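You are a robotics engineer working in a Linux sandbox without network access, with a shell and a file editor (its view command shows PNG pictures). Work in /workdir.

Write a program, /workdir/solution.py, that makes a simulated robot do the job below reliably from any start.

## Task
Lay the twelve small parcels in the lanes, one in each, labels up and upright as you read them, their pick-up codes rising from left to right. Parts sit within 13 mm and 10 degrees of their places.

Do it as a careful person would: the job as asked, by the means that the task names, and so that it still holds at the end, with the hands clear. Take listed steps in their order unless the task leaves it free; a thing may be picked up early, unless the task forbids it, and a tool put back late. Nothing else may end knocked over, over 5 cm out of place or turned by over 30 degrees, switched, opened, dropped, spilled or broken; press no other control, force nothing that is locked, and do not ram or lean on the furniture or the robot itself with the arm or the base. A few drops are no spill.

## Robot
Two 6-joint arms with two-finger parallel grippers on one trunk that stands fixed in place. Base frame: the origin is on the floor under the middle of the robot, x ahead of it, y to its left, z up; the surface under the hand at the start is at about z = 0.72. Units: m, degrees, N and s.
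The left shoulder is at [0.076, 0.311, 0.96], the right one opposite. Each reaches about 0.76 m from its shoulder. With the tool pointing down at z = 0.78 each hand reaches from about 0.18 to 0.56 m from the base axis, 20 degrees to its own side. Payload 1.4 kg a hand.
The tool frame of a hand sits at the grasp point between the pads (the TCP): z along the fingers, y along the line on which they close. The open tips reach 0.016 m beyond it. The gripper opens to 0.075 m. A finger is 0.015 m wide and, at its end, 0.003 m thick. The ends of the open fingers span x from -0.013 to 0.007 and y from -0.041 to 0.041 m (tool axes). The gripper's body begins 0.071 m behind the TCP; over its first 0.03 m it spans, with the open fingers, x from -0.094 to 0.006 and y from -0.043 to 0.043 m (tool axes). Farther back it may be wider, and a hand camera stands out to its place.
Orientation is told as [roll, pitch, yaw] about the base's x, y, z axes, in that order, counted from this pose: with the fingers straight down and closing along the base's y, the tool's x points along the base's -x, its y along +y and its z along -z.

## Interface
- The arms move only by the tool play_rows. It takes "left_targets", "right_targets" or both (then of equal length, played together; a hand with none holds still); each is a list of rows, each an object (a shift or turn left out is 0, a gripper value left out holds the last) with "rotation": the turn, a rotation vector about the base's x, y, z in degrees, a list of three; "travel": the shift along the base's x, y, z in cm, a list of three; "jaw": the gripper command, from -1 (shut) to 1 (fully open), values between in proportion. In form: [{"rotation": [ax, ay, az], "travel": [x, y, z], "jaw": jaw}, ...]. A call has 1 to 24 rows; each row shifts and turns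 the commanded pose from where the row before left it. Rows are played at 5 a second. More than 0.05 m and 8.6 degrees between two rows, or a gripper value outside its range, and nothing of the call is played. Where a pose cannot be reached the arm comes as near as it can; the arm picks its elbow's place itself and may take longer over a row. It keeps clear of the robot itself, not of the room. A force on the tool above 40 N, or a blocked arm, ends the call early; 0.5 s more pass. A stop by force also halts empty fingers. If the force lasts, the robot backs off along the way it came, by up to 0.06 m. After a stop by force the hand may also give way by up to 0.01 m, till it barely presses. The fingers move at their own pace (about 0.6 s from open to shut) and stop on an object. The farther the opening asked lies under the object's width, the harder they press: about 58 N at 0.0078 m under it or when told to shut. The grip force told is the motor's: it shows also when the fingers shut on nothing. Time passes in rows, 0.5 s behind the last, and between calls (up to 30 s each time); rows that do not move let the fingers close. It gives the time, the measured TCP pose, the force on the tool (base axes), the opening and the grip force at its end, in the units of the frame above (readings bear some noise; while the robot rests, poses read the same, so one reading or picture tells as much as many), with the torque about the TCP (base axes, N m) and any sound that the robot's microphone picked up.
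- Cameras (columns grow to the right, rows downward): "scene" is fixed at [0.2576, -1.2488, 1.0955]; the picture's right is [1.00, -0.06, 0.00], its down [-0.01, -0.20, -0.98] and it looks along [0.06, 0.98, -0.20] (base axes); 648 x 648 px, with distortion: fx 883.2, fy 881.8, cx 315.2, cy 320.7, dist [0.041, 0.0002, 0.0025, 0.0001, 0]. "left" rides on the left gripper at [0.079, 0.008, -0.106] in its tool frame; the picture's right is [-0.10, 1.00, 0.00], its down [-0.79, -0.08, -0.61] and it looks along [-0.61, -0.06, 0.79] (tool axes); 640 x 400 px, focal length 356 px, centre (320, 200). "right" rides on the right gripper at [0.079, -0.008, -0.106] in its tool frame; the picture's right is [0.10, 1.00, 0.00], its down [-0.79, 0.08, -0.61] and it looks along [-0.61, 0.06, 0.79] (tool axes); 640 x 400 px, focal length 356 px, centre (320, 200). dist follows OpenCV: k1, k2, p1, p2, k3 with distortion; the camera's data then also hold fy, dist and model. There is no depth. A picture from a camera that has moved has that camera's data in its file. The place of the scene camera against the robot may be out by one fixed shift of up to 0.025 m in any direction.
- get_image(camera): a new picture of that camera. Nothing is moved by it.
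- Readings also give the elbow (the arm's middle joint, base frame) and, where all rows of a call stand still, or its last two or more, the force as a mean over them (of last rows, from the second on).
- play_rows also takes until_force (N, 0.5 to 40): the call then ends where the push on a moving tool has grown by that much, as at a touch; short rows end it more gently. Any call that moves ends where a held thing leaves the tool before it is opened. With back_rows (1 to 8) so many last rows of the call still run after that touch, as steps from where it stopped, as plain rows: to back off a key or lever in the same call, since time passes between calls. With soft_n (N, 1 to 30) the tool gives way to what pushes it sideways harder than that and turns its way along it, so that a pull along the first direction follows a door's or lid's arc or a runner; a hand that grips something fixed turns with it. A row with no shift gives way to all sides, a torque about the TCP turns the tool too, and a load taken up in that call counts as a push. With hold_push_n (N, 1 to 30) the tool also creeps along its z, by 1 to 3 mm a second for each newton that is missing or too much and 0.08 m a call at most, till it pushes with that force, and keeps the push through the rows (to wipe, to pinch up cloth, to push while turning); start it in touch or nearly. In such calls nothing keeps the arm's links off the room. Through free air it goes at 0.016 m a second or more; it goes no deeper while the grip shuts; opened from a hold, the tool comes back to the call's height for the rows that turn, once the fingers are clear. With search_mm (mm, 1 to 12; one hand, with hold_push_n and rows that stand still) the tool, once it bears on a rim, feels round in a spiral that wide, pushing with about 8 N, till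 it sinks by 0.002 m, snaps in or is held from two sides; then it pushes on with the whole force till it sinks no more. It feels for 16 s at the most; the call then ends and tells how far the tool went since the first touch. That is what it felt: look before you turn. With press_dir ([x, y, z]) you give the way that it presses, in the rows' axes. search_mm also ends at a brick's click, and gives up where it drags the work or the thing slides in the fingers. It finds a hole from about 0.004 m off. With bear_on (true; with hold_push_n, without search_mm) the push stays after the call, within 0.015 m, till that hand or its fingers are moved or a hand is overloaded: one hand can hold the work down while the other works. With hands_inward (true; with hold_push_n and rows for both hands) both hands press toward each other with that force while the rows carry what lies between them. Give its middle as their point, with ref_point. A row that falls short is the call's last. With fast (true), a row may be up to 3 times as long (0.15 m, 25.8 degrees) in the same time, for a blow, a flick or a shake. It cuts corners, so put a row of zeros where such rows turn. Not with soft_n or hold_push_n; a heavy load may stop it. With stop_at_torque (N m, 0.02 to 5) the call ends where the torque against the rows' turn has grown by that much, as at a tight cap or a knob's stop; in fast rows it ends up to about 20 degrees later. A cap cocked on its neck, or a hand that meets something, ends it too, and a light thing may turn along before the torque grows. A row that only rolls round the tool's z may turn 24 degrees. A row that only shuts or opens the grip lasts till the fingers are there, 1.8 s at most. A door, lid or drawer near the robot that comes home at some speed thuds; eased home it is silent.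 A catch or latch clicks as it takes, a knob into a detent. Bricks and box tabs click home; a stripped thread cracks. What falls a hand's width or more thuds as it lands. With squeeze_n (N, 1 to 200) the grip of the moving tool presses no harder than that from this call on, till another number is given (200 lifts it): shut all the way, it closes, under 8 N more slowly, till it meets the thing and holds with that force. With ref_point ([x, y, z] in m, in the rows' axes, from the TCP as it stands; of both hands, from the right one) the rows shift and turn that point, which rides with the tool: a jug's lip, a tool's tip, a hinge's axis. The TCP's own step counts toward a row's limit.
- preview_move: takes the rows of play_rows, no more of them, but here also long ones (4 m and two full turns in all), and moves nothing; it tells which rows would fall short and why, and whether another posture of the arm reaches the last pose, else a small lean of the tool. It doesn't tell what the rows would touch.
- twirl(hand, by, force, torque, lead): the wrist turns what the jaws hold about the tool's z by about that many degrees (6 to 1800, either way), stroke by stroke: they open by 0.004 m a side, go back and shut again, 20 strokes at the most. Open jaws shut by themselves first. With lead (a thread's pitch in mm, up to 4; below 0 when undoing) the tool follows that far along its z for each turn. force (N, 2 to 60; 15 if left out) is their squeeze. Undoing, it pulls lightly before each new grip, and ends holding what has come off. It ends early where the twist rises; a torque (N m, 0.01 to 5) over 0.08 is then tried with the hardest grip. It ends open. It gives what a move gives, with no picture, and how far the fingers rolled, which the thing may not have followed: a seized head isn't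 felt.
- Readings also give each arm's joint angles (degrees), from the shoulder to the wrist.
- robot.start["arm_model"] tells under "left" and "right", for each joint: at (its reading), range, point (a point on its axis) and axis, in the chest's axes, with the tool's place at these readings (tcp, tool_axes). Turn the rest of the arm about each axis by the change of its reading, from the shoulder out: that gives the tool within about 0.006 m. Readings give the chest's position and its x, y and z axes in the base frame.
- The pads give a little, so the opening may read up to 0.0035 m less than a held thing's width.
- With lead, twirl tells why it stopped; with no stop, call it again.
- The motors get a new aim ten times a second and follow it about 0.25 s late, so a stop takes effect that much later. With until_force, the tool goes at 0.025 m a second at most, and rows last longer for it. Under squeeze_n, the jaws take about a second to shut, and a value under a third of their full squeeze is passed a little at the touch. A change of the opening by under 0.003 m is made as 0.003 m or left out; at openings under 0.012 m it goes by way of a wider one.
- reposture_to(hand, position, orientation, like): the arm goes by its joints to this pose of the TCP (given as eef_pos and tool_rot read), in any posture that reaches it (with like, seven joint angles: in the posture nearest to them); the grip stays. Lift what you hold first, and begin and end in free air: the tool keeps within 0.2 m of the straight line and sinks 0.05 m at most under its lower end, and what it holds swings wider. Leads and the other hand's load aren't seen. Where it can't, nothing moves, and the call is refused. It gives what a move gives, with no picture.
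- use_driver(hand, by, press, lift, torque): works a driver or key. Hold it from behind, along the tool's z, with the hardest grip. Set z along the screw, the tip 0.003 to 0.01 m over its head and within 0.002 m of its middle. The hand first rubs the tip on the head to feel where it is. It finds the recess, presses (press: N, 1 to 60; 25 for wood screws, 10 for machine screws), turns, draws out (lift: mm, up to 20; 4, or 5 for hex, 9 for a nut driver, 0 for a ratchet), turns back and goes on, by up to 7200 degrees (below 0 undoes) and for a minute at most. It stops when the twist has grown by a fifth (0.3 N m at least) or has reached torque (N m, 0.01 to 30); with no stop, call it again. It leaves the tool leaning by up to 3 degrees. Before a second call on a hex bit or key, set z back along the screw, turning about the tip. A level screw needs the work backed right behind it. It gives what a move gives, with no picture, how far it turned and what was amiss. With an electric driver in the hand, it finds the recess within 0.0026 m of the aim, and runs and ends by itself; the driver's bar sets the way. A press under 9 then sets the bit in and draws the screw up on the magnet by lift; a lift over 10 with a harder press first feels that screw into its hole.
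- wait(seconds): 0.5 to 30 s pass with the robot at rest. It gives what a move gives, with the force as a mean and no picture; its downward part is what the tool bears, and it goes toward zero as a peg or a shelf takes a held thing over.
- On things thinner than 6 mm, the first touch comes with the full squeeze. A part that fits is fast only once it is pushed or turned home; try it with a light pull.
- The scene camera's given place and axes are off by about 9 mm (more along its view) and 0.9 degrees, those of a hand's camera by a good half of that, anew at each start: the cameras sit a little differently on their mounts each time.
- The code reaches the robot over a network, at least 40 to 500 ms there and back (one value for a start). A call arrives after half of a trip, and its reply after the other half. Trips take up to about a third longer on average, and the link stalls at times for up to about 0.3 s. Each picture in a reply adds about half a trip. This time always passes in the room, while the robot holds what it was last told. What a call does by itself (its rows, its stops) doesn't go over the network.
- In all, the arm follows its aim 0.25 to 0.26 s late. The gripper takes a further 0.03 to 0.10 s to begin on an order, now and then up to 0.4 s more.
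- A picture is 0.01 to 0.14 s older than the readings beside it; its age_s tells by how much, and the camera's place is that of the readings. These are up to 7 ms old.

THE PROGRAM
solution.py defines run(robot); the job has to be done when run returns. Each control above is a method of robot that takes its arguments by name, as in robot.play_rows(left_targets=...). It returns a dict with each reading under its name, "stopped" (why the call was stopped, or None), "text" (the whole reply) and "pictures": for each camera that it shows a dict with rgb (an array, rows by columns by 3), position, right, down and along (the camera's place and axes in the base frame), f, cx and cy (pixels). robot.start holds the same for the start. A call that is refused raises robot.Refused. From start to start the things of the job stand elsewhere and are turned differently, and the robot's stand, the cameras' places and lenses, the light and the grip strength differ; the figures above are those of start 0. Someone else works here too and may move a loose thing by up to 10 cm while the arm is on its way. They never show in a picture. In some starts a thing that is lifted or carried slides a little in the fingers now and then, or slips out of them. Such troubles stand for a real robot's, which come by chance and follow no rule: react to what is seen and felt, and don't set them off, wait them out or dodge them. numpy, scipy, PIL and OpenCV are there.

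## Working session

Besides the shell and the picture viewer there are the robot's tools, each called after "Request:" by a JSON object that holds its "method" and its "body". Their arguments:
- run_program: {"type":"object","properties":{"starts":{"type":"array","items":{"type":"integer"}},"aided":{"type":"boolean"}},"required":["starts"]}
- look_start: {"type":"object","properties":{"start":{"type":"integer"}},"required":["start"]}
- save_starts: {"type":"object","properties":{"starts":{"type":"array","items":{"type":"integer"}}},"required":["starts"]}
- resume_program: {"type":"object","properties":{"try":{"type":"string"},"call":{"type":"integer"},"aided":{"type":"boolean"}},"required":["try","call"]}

Start 0 reads:
t: 0.0
left_eef_pos: [0.3307, 0.5184, 0.9424]
left_tool_rot: [0.6, -0.1, 0.1]
left_contact_force: [-0.4, 0.3, 0.7]
left_wrist_torque: [0.0, 0.01, 0.04]
left_finger_gap: 0.075
left_gripper_force: 0.0
left_joint angles: [-34.6, 24.5, 0.0, 83.1, 71.9, 90.5, -34.4]
left_elbow: [0.1669, 0.3741, 1.2]
right_eef_pos: [0.3497, -0.1844, 0.9434]
right_tool_rot: [0.3, -0.2, -0.1]
right_contact_force: [-1.1, -0.5, 0.2]
right_wrist_torque: [0.01, -0.02, 0.0]
right_finger_gap: 0.075
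right_gripper_force: 0.1
right_joint angles: [19.0, 18.0, 0.0, 92.0, 69.8, 89.7, 19.1]
right_elbow: [0.1561, -0.267, 1.211]
chest position: [-0.0, -0.0, 0.96]
chest axes: [[1.0, -0.0004, 0.0], [0.0004, 1.0, 0.0], [0.0, 0.0, 1.0]]
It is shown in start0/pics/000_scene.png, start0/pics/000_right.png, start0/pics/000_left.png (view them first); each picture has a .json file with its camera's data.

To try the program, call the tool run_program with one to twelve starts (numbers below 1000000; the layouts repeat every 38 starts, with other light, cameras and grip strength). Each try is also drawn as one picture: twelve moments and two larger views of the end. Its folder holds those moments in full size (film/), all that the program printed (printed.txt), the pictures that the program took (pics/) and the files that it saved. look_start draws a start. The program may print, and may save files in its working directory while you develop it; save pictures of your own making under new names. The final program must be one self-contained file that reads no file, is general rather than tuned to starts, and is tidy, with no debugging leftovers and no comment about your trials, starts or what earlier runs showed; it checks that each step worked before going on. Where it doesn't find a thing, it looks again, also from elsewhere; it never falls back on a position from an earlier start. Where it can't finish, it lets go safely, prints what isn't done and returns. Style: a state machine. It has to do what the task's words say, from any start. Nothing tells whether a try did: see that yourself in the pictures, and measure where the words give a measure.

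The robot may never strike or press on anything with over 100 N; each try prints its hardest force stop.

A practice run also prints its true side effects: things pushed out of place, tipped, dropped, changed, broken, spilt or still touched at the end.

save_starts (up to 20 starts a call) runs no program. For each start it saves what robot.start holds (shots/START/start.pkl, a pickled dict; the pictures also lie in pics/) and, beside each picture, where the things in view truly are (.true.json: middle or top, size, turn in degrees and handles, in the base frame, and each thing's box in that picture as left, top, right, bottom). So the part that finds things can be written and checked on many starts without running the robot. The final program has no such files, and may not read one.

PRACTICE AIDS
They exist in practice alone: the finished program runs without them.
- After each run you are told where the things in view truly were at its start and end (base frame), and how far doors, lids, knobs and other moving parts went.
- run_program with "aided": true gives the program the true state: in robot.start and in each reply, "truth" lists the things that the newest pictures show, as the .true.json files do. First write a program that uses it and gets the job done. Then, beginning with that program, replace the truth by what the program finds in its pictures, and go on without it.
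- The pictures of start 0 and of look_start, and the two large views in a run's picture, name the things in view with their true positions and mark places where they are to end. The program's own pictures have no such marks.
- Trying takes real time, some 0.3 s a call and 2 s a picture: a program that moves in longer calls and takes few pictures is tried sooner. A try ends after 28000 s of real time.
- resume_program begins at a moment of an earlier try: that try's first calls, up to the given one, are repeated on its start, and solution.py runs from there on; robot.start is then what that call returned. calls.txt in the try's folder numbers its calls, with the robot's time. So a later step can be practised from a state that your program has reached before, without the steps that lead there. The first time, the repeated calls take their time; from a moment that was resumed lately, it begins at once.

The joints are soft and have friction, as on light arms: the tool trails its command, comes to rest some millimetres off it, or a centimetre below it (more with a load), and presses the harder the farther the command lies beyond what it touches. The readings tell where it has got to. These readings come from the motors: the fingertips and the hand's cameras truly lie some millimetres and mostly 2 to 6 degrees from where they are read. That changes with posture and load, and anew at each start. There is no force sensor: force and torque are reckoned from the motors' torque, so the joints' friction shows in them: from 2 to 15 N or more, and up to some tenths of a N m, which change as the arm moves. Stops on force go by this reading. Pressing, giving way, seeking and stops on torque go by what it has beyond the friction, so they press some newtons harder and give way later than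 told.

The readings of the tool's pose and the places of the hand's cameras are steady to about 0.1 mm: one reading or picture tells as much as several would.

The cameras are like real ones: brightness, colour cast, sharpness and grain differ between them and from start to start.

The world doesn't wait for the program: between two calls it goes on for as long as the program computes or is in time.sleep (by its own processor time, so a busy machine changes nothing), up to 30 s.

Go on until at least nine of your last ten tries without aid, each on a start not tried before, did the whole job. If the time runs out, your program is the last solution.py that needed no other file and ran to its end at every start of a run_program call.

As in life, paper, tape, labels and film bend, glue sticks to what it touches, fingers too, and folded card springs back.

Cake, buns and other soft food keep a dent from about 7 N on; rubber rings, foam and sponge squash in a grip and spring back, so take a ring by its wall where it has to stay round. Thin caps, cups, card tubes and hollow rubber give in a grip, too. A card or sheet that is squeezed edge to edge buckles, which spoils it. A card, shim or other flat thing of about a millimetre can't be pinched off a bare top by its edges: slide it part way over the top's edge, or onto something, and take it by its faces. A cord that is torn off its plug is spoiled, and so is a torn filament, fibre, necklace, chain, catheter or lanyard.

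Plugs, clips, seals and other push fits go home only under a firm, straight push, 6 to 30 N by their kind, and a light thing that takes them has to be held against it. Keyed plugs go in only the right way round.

```bash
cd /workdir; ls -laR . | head -50; cat start0/pics/*.json; nproc; free -g; python3 -c "import sys, numpy, scipy, cv2, PIL; print(sys.version, numpy.__version__, scipy.__version__, cv2.__version__, PIL.__version__)"; pip list 2>/dev/null
```

```text
.:
total 16
drwxr-xr-x  4 agent agent 4096 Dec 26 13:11 .
drwxr-xr-x 22 root  root  4096 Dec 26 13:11 ..
drwxr-xr-x  2 agent agent 4096 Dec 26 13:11 pics
drwxr-xr-x  3 agent agent 4096 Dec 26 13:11 start0

./pics:
total 8
drwxr-xr-x 2 agent agent 4096 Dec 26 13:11 .
drwxr-xr-x 4 agent agent 4096 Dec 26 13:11 ..

./start0:
total 12
drwxr-xr-x 3 agent agent 4096 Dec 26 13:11 .
drwxr-xr-x 4 agent agent 4096 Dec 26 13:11 ..
drwxr-xr-x 2 agent agent 4096 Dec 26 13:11 pics

./start0/pics:
total 1028
drwxr-xr-x 2 agent agent   4096 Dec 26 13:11 .
drwxr-xr-x 3 agent agent   4096 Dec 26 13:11 ..
-rw-r--r-- 1 agent agent    199 Jan  1  1970 000_left.json
-rw-r--r-- 1 agent agent 316986 Jan  1  1970 000_left.png
-rw-r--r-- 1 agent agent    199 Jan  1  1970 000_right.json
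-rw-r--r-- 1 agent agent 293940 Jan  1  1970 000_right.png
-rw-r--r-- 1 agent agent    272 Jan  1  1970 000_scene.json
-rw-r--r-- 1 agent agent 416285 Jan  1  1970 000_scene.png
{"position": [0.2504, 0.5255, 1.0492], "right": [0.0956, 0.9953, 0.0113], "down": [0.7864, -0.0824, 0.6122], "along": [0.6103, -0.0497, -0.7906], "f": 356.2, "cx": 320.0, "cy": 200.0, "age_s": 0.122}{"position": [0.2708, -0.1929, 1.0504], "right": [-0.0955, 0.9954, 0.0056], "down": [0.7854, 0.0719, 0.6148], "along": [0.6117, 0.0631, -0.7886], "f": 356.2, "cx": 320.0, "cy": 200.0, "age_s": 0.112}{"position": [0.2576, -1.2488, 1.0955], "right": [0.9979, -0.0648, 0.0], "down": [-0.0132, -0.2033, -0.979], "along": [0.0634, 0.977, -0.2037], "f": 883.2, "cx": 315.2, "cy": 320.7, "fy": 881.8, "dist": [0.041, 0.0002, 0.0025, 0.0001, 0], "model": "radial", "age_s": 0.12}2
               total        used        free      shared  buff/cache   available
Mem:               3           0           3           0           0           3
Swap:              0           0           0
3.13.15 (main, Aug  5 2026, 12:25:43) [GCC 15.3.0] 2.3.5 1.16.1 4.12.0 12.3.0
```

View /workdir/start0/pics/000_scene.png

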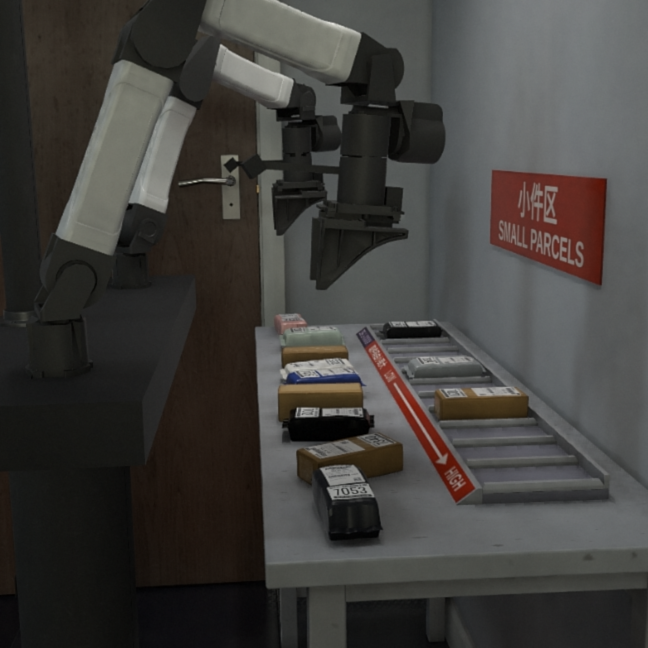

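View /workdir/start0/pics/000_right.png

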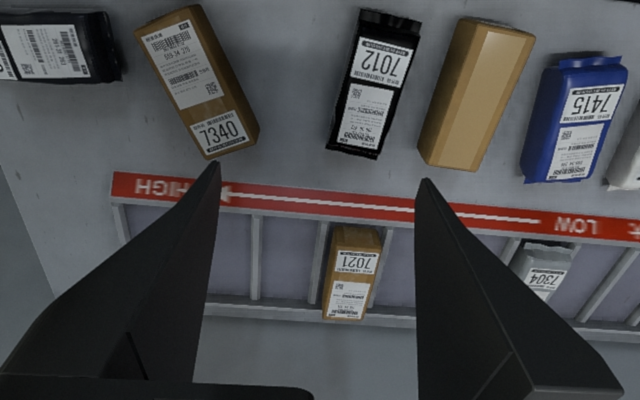

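View /workdir/start0/pics/000_left.png

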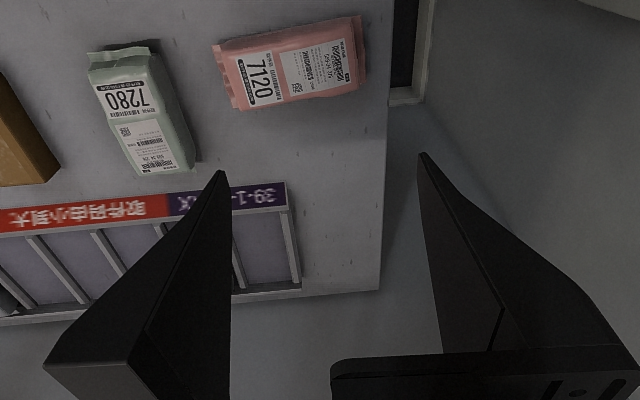

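Request:
{"method": "save_starts", "body": {"starts": [0,1,2,3,4,5,6,7,8,9,10,11,12,13,14,15,16,17,18,19]}}

```text
shots/0: start.pkl, 
shots/1: start.pkl, 
shots/2: start.pkl, 
shots/3: start.pkl, 
shots/4: start.pkl, 
shots/5: start.pkl, 
shots/6: start.pkl, 
shots/7: start.pkl, pics/000_scene.true.json, pics/000_right.true.json, pics/000_left.true.json
shots/8: start.pkl, 
shots/9: start.pkl, pics/000_scene.true.json, pics/000_right.true.json, pics/000_left.true.json
shots/10: start.pkl, 
shots/11: start.pkl, 
shots/12: start.pkl, 
shots/13: start.pkl, 
shots/14: start.pkl, 
shots/15: start.pkl, 
shots/16: start.pkl, 
shots/17: start.pkl, 
shots/18: start.pkl, 
shots/19: start.pkl, 
```

Request:
{"method": "look_start", "body": {"start": 0}}

```text
t: 0.0
left_eef_pos: [0.3307, 0.5184, 0.9424]
left_tool_rot: [0.6, -0.1, 0.1]
left_contact_force: [-0.4, 0.3, 0.7]
left_wrist_torque: [0.0, 0.01, 0.04]
left_finger_gap: 0.075
left_gripper_force: 0.0
left_joint angles: [-34.6, 24.5, 0.0, 83.1, 71.9, 90.5, -34.4]
left_elbow: [0.1669, 0.3741, 1.2]
right_eef_pos: [0.3497, -0.1844, 0.9434]
right_tool_rot: [0.3, -0.2, -0.1]
right_contact_force: [-1.1, -0.5, 0.2]
right_wrist_torque: [0.01, -0.02, 0.0]
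right_finger_gap: 0.075
right_gripper_force: 0.1
right_joint angles: [19.0, 18.0, 0.0, 92.0, 69.8, 89.7, 19.1]
right_elbow: [0.1561, -0.267, 1.211]
chest position: [-0.0, -0.0, 0.96]
chest axes: [[1.0, -0.0004, 0.0], [0.0004, 1.0, 0.0], [0.0, 0.0, 1.0]]
pictures: runs/002_start0/pics/000_scene.png, runs/002_start0/pics/000_right.png, runs/002_start0/pics/000_left.png
```

```bash
cd /workdir; find . -type f | grep -v 'shots/1[0-9]' | head -100; cat shots/7/pics/000_scene.true.json; echo; cat shots/7/pics/000_right.true.json; echo; cat shots/7/pics/000_left.true.json
```

```text
./shots/3/start.pkl
./shots/3/pics/000_scene.png
./shots/3/pics/000_left.json
./shots/3/pics/000_left.png
./shots/3/pics/000_scene.json
./shots/3/pics/000_right.png
./shots/3/pics/000_right.json
./shots/8/start.pkl
./shots/8/pics/000_scene.png
./shots/8/pics/000_left.json
./shots/8/pics/000_left.png
./shots/8/pics/000_scene.json
./shots/8/pics/000_right.png
./shots/8/pics/000_right.json
./shots/5/start.pkl
./shots/5/pics/000_scene.png
./shots/5/pics/000_left.json
./shots/5/pics/000_left.png
./shots/5/pics/000_scene.json
./shots/5/pics/000_right.png
./shots/5/pics/000_right.json
./shots/9/start.pkl
./shots/9/pics/000_scene.png
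./shots/9/pics/000_left.json
./shots/9/pics/000_left.png
./shots/9/pics/000_scene.json
./shots/9/pics/000_scene.true.json
./shots/9/pics/000_right.true.json
./shots/9/pics/000_right.png
./shots/9/pics/000_left.true.json
./shots/9/pics/000_right.json
./shots/2/start.pkl
./shots/2/pics/000_scene.png
./shots/2/pics/000_left.json
./shots/2/pics/000_left.png
./shots/2/pics/000_scene.json
./shots/2/pics/000_right.png
./shots/2/pics/000_right.json
./shots/6/start.pkl
./shots/6/pics/000_scene.png
./shots/6/pics/000_left.json
./shots/6/pics/000_left.png
./shots/6/pics/000_scene.json
./shots/6/pics/000_right.png
./shots/6/pics/000_right.json
./shots/7/start.pkl
./shots/7/pics/000_scene.png
./shots/7/pics/000_left.json
./shots/7/pics/000_left.png
./shots/7/pics/000_scene.json
./shots/7/pics/000_scene.true.json
./shots/7/pics/000_right.true.json
./shots/7/pics/000_right.png
./shots/7/pics/000_left.true.json
./shots/7/pics/000_right.json
./shots/0/start.pkl
./shots/0/pics/000_scene.png
./shots/0/pics/000_left.json
./shots/0/pics/000_left.png
./shots/0/pics/000_scene.json
./shots/0/pics/000_right.png
./shots/0/pics/000_right.json
./shots/4/start.pkl
./shots/4/pics/000_scene.png
./shots/4/pics/000_left.json
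./shots/4/pics/000_left.png
./shots/4/pics/000_scene.json
./shots/4/pics/000_right.png
./shots/4/pics/000_right.json
./shots/1/start.pkl
./shots/1/pics/000_scene.png
./shots/1/pics/000_left.json
./shots/1/pics/000_left.png
./shots/1/pics/000_scene.json
./shots/1/pics/000_right.png
./shots/1/pics/000_right.json
./start0/pics/000_scene.png
./start0/pics/000_left.json
./start0/pics/000_left.png
./start0/pics/000_scene.json
./start0/pics/000_right.png
./start0/pics/000_right.json
./runs/002_start0/pics/000_scene.png
./runs/002_start0/pics/000_left.json
./runs/002_start0/pics/000_left.png
./runs/002_start0/pics/000_scene.json
./runs/002_start0/pics/000_right.png
./runs/002_start0/pics/000_right.json
{"time_s": 0.0, "things": [{"name": "small parcel", "centre": [0.356, -0.138, 0.737], "size": [0.053, 0.122, 0.033], "yaw": 67.0, "tilt": 0, "foot_top_z": [0.72, 0.753], "box": [298, 358, 388, 419]}, {"name": "small parcel", "centre": [0.57, -0.13, 0.75], "size": [0.05, 0.116, 0.036], "yaw": -90.0, "tilt": 0, "foot_top_z": [0.732, 0.768], "box": [456, 381, 556, 444]}, {"name": "small parcel", "centre": [0.403, 0.142, 0.734], "size": [0.056, 0.124, 0.029], "yaw": -87.0, "tilt": 0, "foot_top_z": [0.72, 0.749], "box": [382, 281, 456, 316]}, {"name": "small parcel", "centre": [0.365, -0.351, 0.741], "size": [0.052, 0.119, 0.042], "yaw": 57.0, "tilt": 0, "foot_top_z": [0.72, 0.762], "box": [245, 455, 346, 552]}, {"name": "small parcel", "centre": [0.358, 0.233, 0.735], "size": [0.052, 0.114, 0.03], "yaw": 101.0, "tilt": 180, "foot_top_z": [0.72, 0.75], "box": [373, 254, 437, 285]}, {"name": "small parcel", "centre": [0.387, 0.439, 0.738], "size": [0.055, 0.124, 0.036], "yaw": 51.0, "tilt": 0, "foot_top_z": [0.72, 0.756], "box": [412, 208, 470, 241]}, {"name": "small parcel", "centre":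 [0.57, 0.372, 0.747], "size": [0.052, 0.12, 0.031], "yaw": -92.0, "tilt": 0, "foot_top_z": [0.732, 0.763], "box": [498, 233, 565, 263]}, {"name": "small parcel", "centre": [0.394, -0.028, 0.741], "size": [0.05, 0.118, 0.042], "yaw": 89.0, "tilt": 180, "foot_top_z": [0.72, 0.762], "box": [347, 321, 433, 374]}, {"name": "small parcel", "centre": [0.391, 0.324, 0.739], "size": [0.056, 0.122, 0.039], "yaw": 92.0, "tilt": 0, "foot_top_z": [0.72, 0.759], "box": [400, 233, 465, 267]}, {"name": "small parcel", "centre": [0.57, 0.086, 0.746], "size": [0.052, 0.124, 0.029], "yaw": -90.0, "tilt": 0, "foot_top_z": [0.732, 0.761], "box": [475, 308, 561, 347]}, {"name": "small parcel", "centre": [0.388, -0.238, 0.737], "size": [0.052, 0.116, 0.034], "yaw": 96.0, "tilt": 0, "foot_top_z": [0.72, 0.754], "box": [295, 411, 393, 472]}, {"name": "small parcel", "centre": [0.37, 0.059, 0.739], "size": [0.054, 0.119, 0.038], "yaw": -99.0, "tilt": 0, "foot_top_z": [0.72, 0.758], "box": [349, 294, 428, 332]}]}
{"time_s": 0.0, "things": [{"name": "small parcel", "centre": [0.356, -0.138, 0.737], "size": [0.053, 0.122, 0.033], "yaw": 67.0, "tilt": 0, "foot_top_z": [0.72, 0.753], "box": [336, 0, 457, 123]}, {"name": "small parcel", "centre": [0.57, -0.13, 0.75], "size": [0.05, 0.116, 0.036], "yaw": -90.0, "tilt": 0, "foot_top_z": [0.732, 0.768], "box": [346, 194, 399, 281]}, {"name": "small parcel", "centre": [0.403, 0.142, 0.734], "size": [0.056, 0.124, 0.029], "yaw": -87.0, "tilt": 0, "foot_top_z": [0.72, 0.749], "box": [608, 97, 640, 177]}, {"name": "small parcel", "centre": [0.365, -0.351, 0.741], "size": [0.052, 0.119, 0.042], "yaw": 57.0, "tilt": 0, "foot_top_z": [0.72, 0.762], "box": [111, 0, 212, 114]}, {"name": "small parcel", "centre": [0.358, 0.233, 0.735], "size": [0.052, 0.114, 0.03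], "yaw": 101.0, "tilt": 180, "foot_top_z": [0.72, 0.75]}, {"name": "small parcel", "centre": [0.387, 0.439, 0.738], "size": [0.055, 0.124, 0.036], "yaw": 51.0, "tilt": 0, "foot_top_z": [0.72, 0.756]}, {"name": "small parcel", "centre": [0.57, 0.372, 0.747], "size": [0.052, 0.12, 0.031], "yaw": -92.0, "tilt": 0, "foot_top_z": [0.732, 0.763]}, {"name": "small parcel", "centre": [0.394, -0.028, 0.741], "size": [0.05, 0.118, 0.042], "yaw": 89.0, "tilt": 180, "foot_top_z": [0.72, 0.762], "box": [453, 35, 561, 170]}, {"name": "small parcel", "centre": [0.391, 0.324, 0.739], "size": [0.056, 0.122, 0.039], "yaw": 92.0, "tilt": 0, "foot_top_z": [0.72, 0.759]}, {"name": "small parcel", "centre": [0.57, 0.086, 0.746], "size": [0.052, 0.124, 0.029], "yaw": -90.0, "tilt": 0, "foot_top_z": [0.732, 0.761], "box": [511, 206, 588, 284]}, {"name": "small parcel", "centre": [0.388, -0.238, 0.737], "size": [0.052, 0.116, 0.034], "yaw": 96.0, "tilt": 0, "foot_top_z": [0.72, 0.754], "box": [245, 14, 313, 146]}, {"name": "small parcel", "centre": [0.37, 0.059, 0.739], "size": [0.054, 0.119, 0.038], "yaw": -99.0, "tilt": 0, "foot_top_z": [0.72, 0.758], "box": [539, 11, 640, 150]}]}
{"time_s": 0.0, "things": [{"name": "small parcel", "centre": [0.356, -0.138, 0.737], "size": [0.053, 0.122, 0.033], "yaw": 67.0, "tilt": 0, "foot_top_z": [0.72, 0.753], "box": [0, 103, 20, 182]}, {"name": "small parcel", "centre": [0.57, -0.13, 0.75], "size": [0.05, 0.116, 0.036], "yaw": -90.0, "tilt": 0, "foot_top_z": [0.732, 0.768], "box": [45, 239, 118, 299]}, {"name": "small parcel", "centre": [0.403, 0.142, 0.734], "size": [0.056, 0.124, 0.029], "yaw": -87.0, "tilt": 0, "foot_top_z": [0.72, 0.749], "box": [225, 27, 323, 167]}, {"name": "small parcel", "centre": [0.365, -0.351, 0.741], "size": [0.052, 0.119, 0.042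], "yaw": 57.0, "tilt": 0, "foot_top_z": [0.72, 0.762]}, {"name": "small parcel", "centre": [0.358, 0.233, 0.735], "size": [0.052, 0.114, 0.03], "yaw": 101.0, "tilt": 180, "foot_top_z": [0.72, 0.75], "box": [326, 0, 420, 110]}, {"name": "small parcel", "centre": [0.387, 0.439, 0.738], "size": [0.055, 0.124, 0.036], "yaw": 51.0, "tilt": 0, "foot_top_z": [0.72, 0.756], "box": [541, 0, 640, 93]}, {"name": "small parcel", "centre": [0.57, 0.372, 0.747], "size": [0.052, 0.12, 0.031], "yaw": -92.0, "tilt": 0, "foot_top_z": [0.732, 0.763], "box": [488, 156, 555, 244]}, {"name": "small parcel", "centre": [0.394, -0.028, 0.741], "size": [0.05, 0.118, 0.042], "yaw": 89.0, "tilt": 180, "foot_top_z": [0.72, 0.762], "box": [20, 63, 156, 202]}, {"name": "small parcel", "centre": [0.391, 0.324, 0.739], "size": [0.056, 0.122, 0.039], "yaw": 92.0, "tilt": 0, "foot_top_z": [0.72, 0.759], "box": [444, 0, 526, 123]}, {"name": "small parcel", "centre": [0.57, 0.086, 0.746], "size": [0.052, 0.124, 0.029], "yaw": -90.0, "tilt": 0, "foot_top_z": [0.732, 0.761], "box": [233, 208, 303, 289]}, {"name": "small parcel", "centre": [0.388, -0.238, 0.737], "size": [0.052, 0.116, 0.034], "yaw": 96.0, "tilt": 0, "foot_top_z": [0.72, 0.754]}, {"name": "small parcel", "centre": [0.37, 0.059, 0.739], "size": [0.054, 0.119, 0.038], "yaw": -99.0, "tilt": 0, "foot_top_z": [0.72, 0.758], "box": [119, 17, 222, 154]}]}
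```

View /workdir/runs/002_start0/pics/000_scene.png

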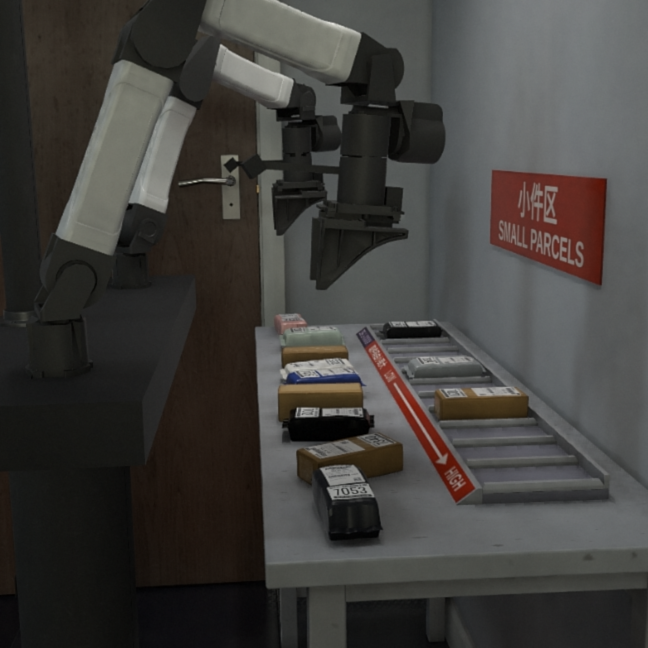

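```bash
cd /workdir; mkdir -p tmp; python3 -c "
import cv2, numpy as np
for g in range(0,20,4):
    rows=[]
    for s in range(g,g+4):
        l=cv2.imread(f'shots/{s}/pics/000_left.png')[::-1,::-1]; r=cv2.imread(f'shots/{s}/pics/000_right.png')[::-1,::-1]; sc=cv2.resize(cv2.imread(f'shots/{s}/pics/000_scene.png'),(400,400),interpolation=cv2.INTER_AREA)
        row=np.hstack([l,r,sc]).copy(); cv2.putText(row,str(s),(5,30),0,1,(0,255,255),2); rows.append(row)
    cv2.imwrite(f'tmp/m{g}.png',np.vstack(rows))
"
```

```text
(no output)
```

View /workdir/tmp/m0.png

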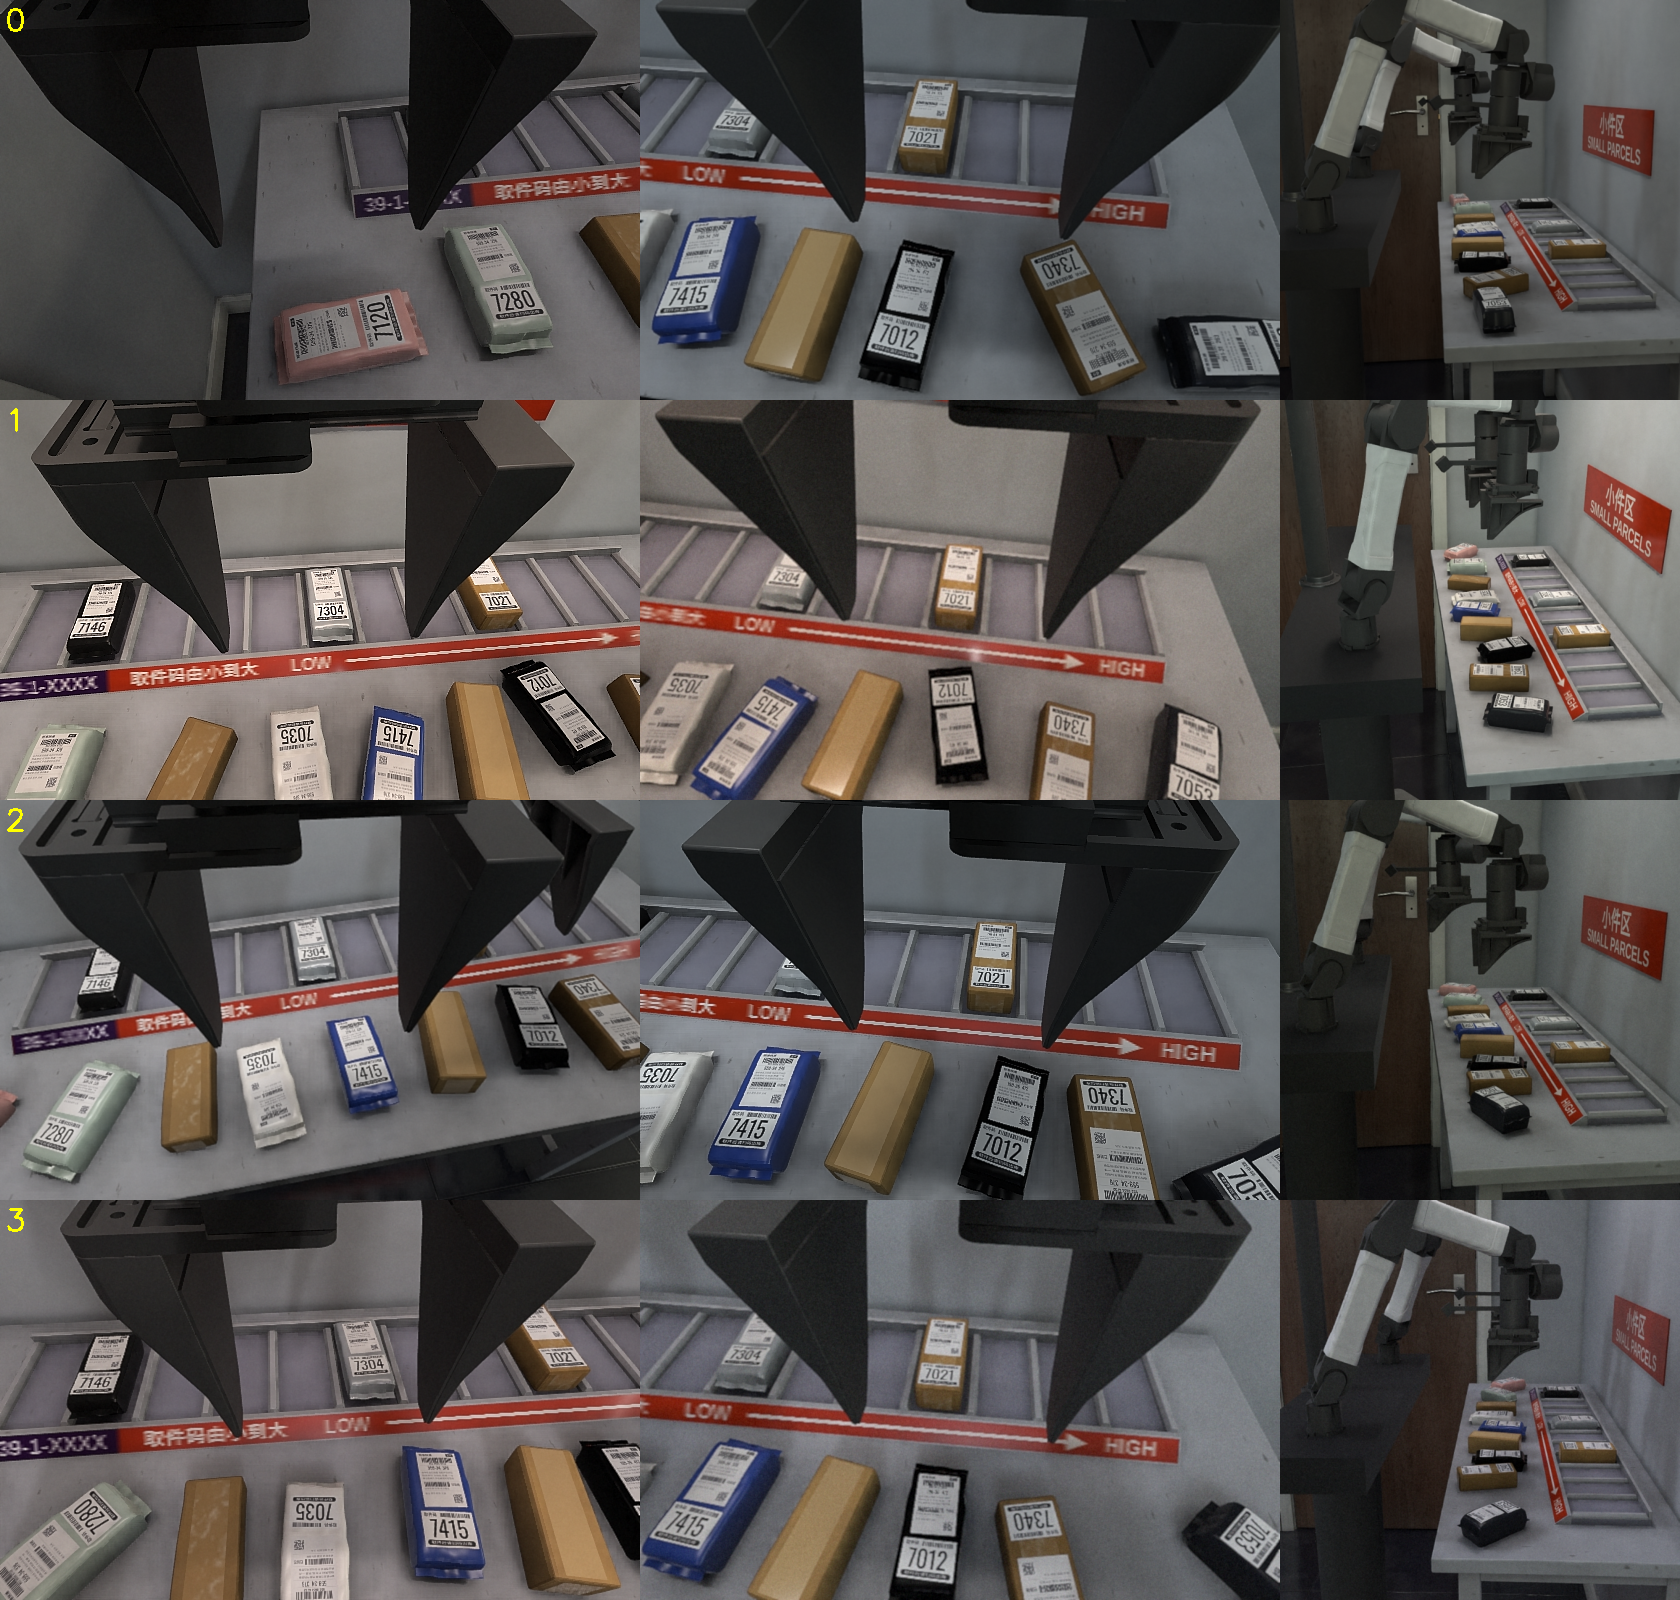

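View /workdir/tmp/m4.png

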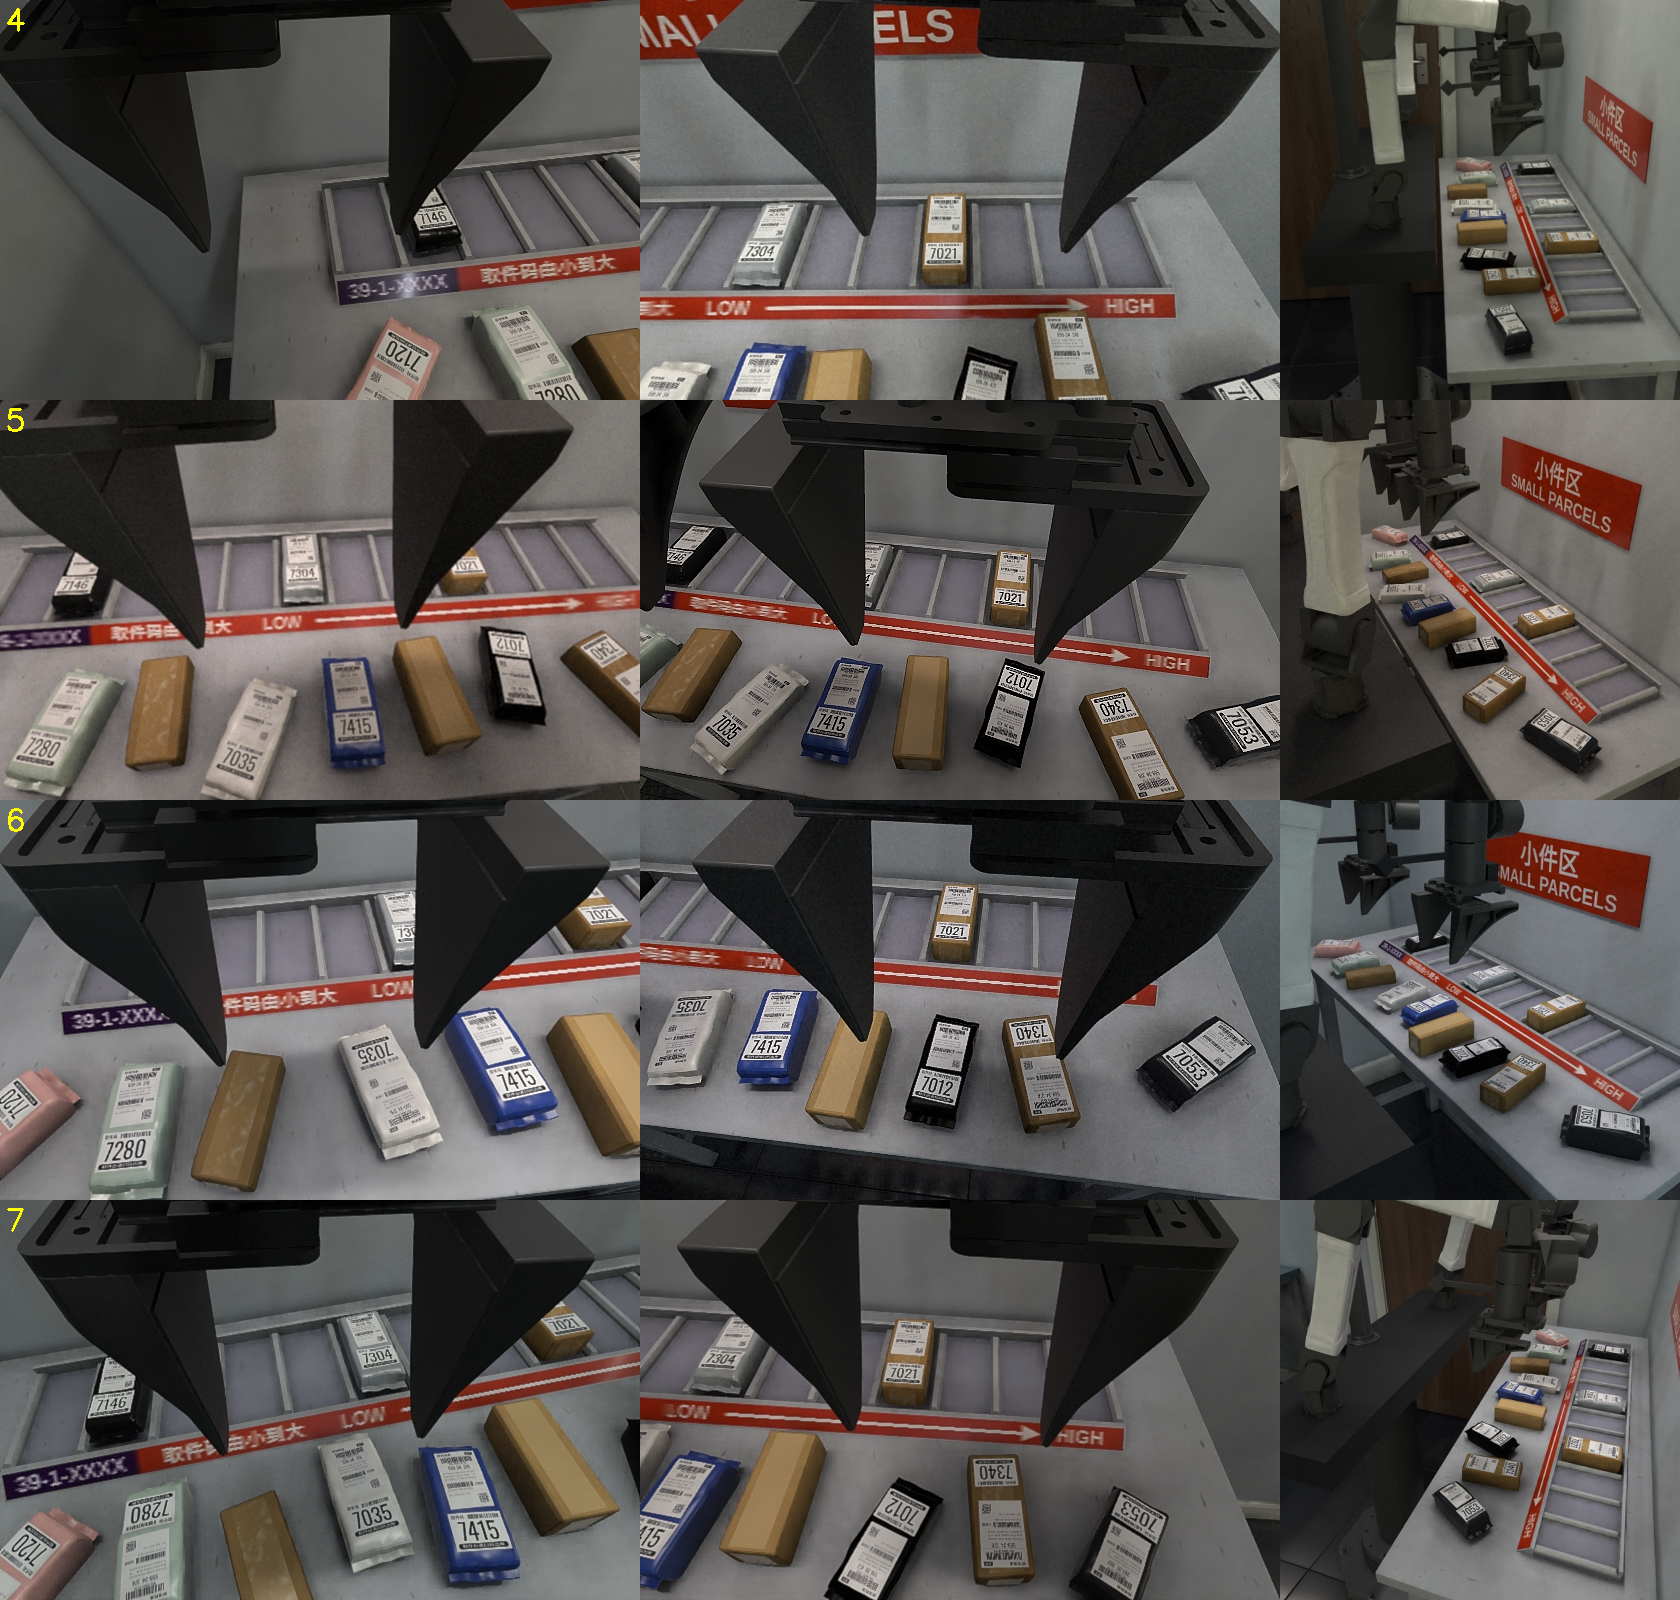

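View /workdir/tmp/m8.png

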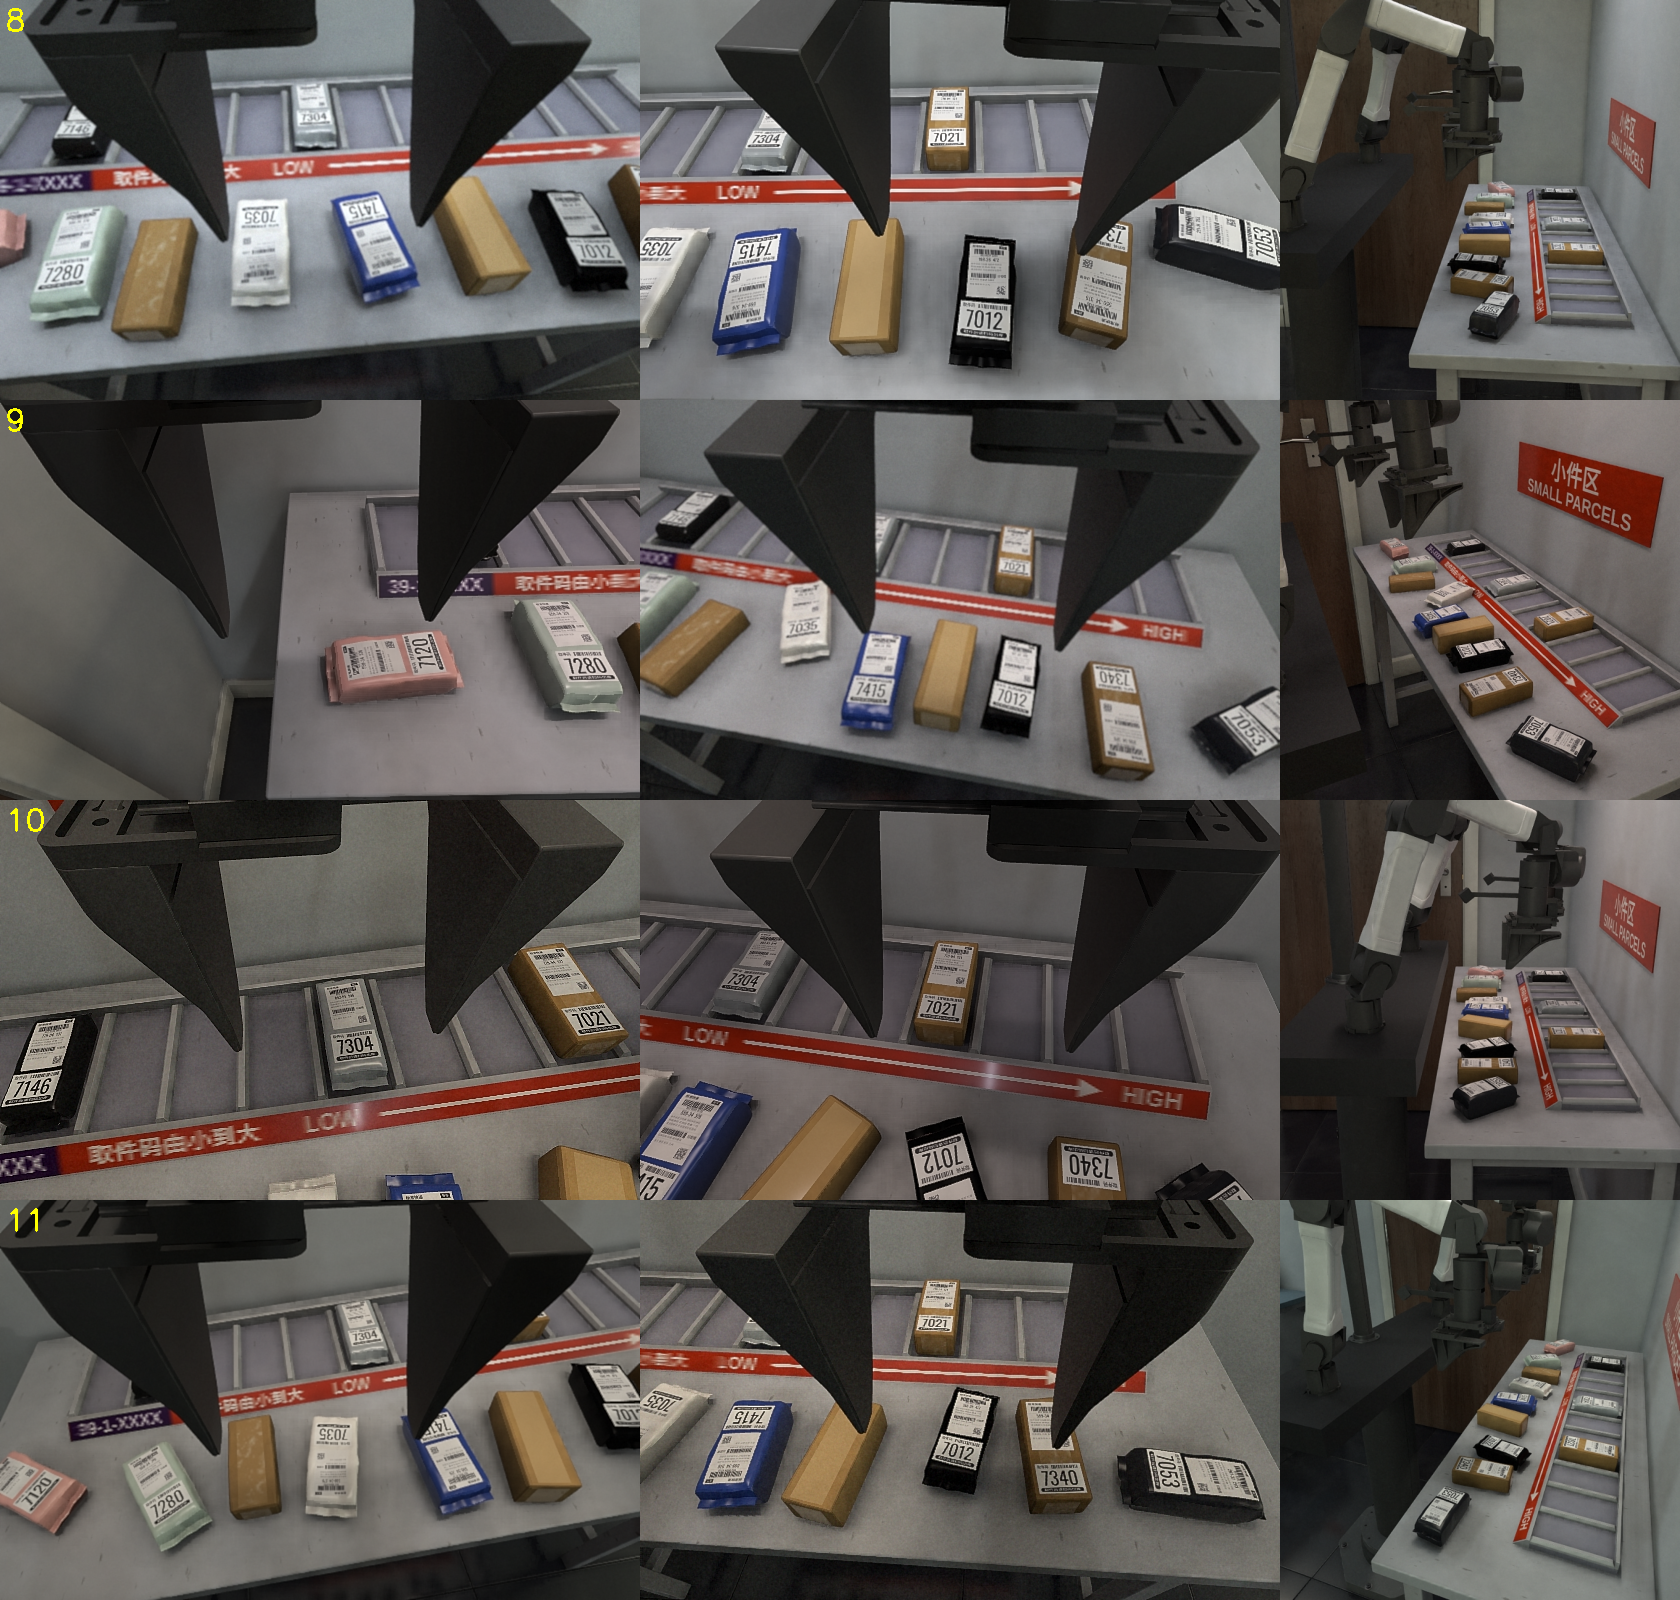

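Request:
{"method": "save_starts", "body": {"starts": [20,21,22,23,24,25,26,27,28,29,30,31,32,33,34,35,36,37,38,45]}}

```text
shots/20: start.pkl, 
shots/21: start.pkl, 
shots/22: start.pkl, 
shots/23: start.pkl, 
shots/24: start.pkl, pics/000_scene.true.json, pics/000_right.true.json, pics/000_left.true.json
shots/25: start.pkl, 
shots/26: start.pkl, pics/000_scene.true.json, pics/000_right.true.json, pics/000_left.true.json
shots/27: start.pkl, pics/000_scene.true.json, pics/000_right.true.json, pics/000_left.true.json
shots/28: start.pkl, pics/000_scene.true.json, pics/000_right.true.json, pics/000_left.true.json
shots/29: start.pkl, 
shots/30: start.pkl, 
shots/31: start.pkl, 
shots/32: start.pkl, 
shots/33: start.pkl, 
shots/34: start.pkl, 
shots/35: start.pkl, pics/000_scene.true.json, pics/000_right.true.json, pics/000_left.true.json
shots/36: start.pkl, 
shots/37: start.pkl, 
shots/38: start.pkl, 
shots/45: start.pkl, pics/000_scene.true.json, pics/000_right.true.json, pics/000_left.true.json
```

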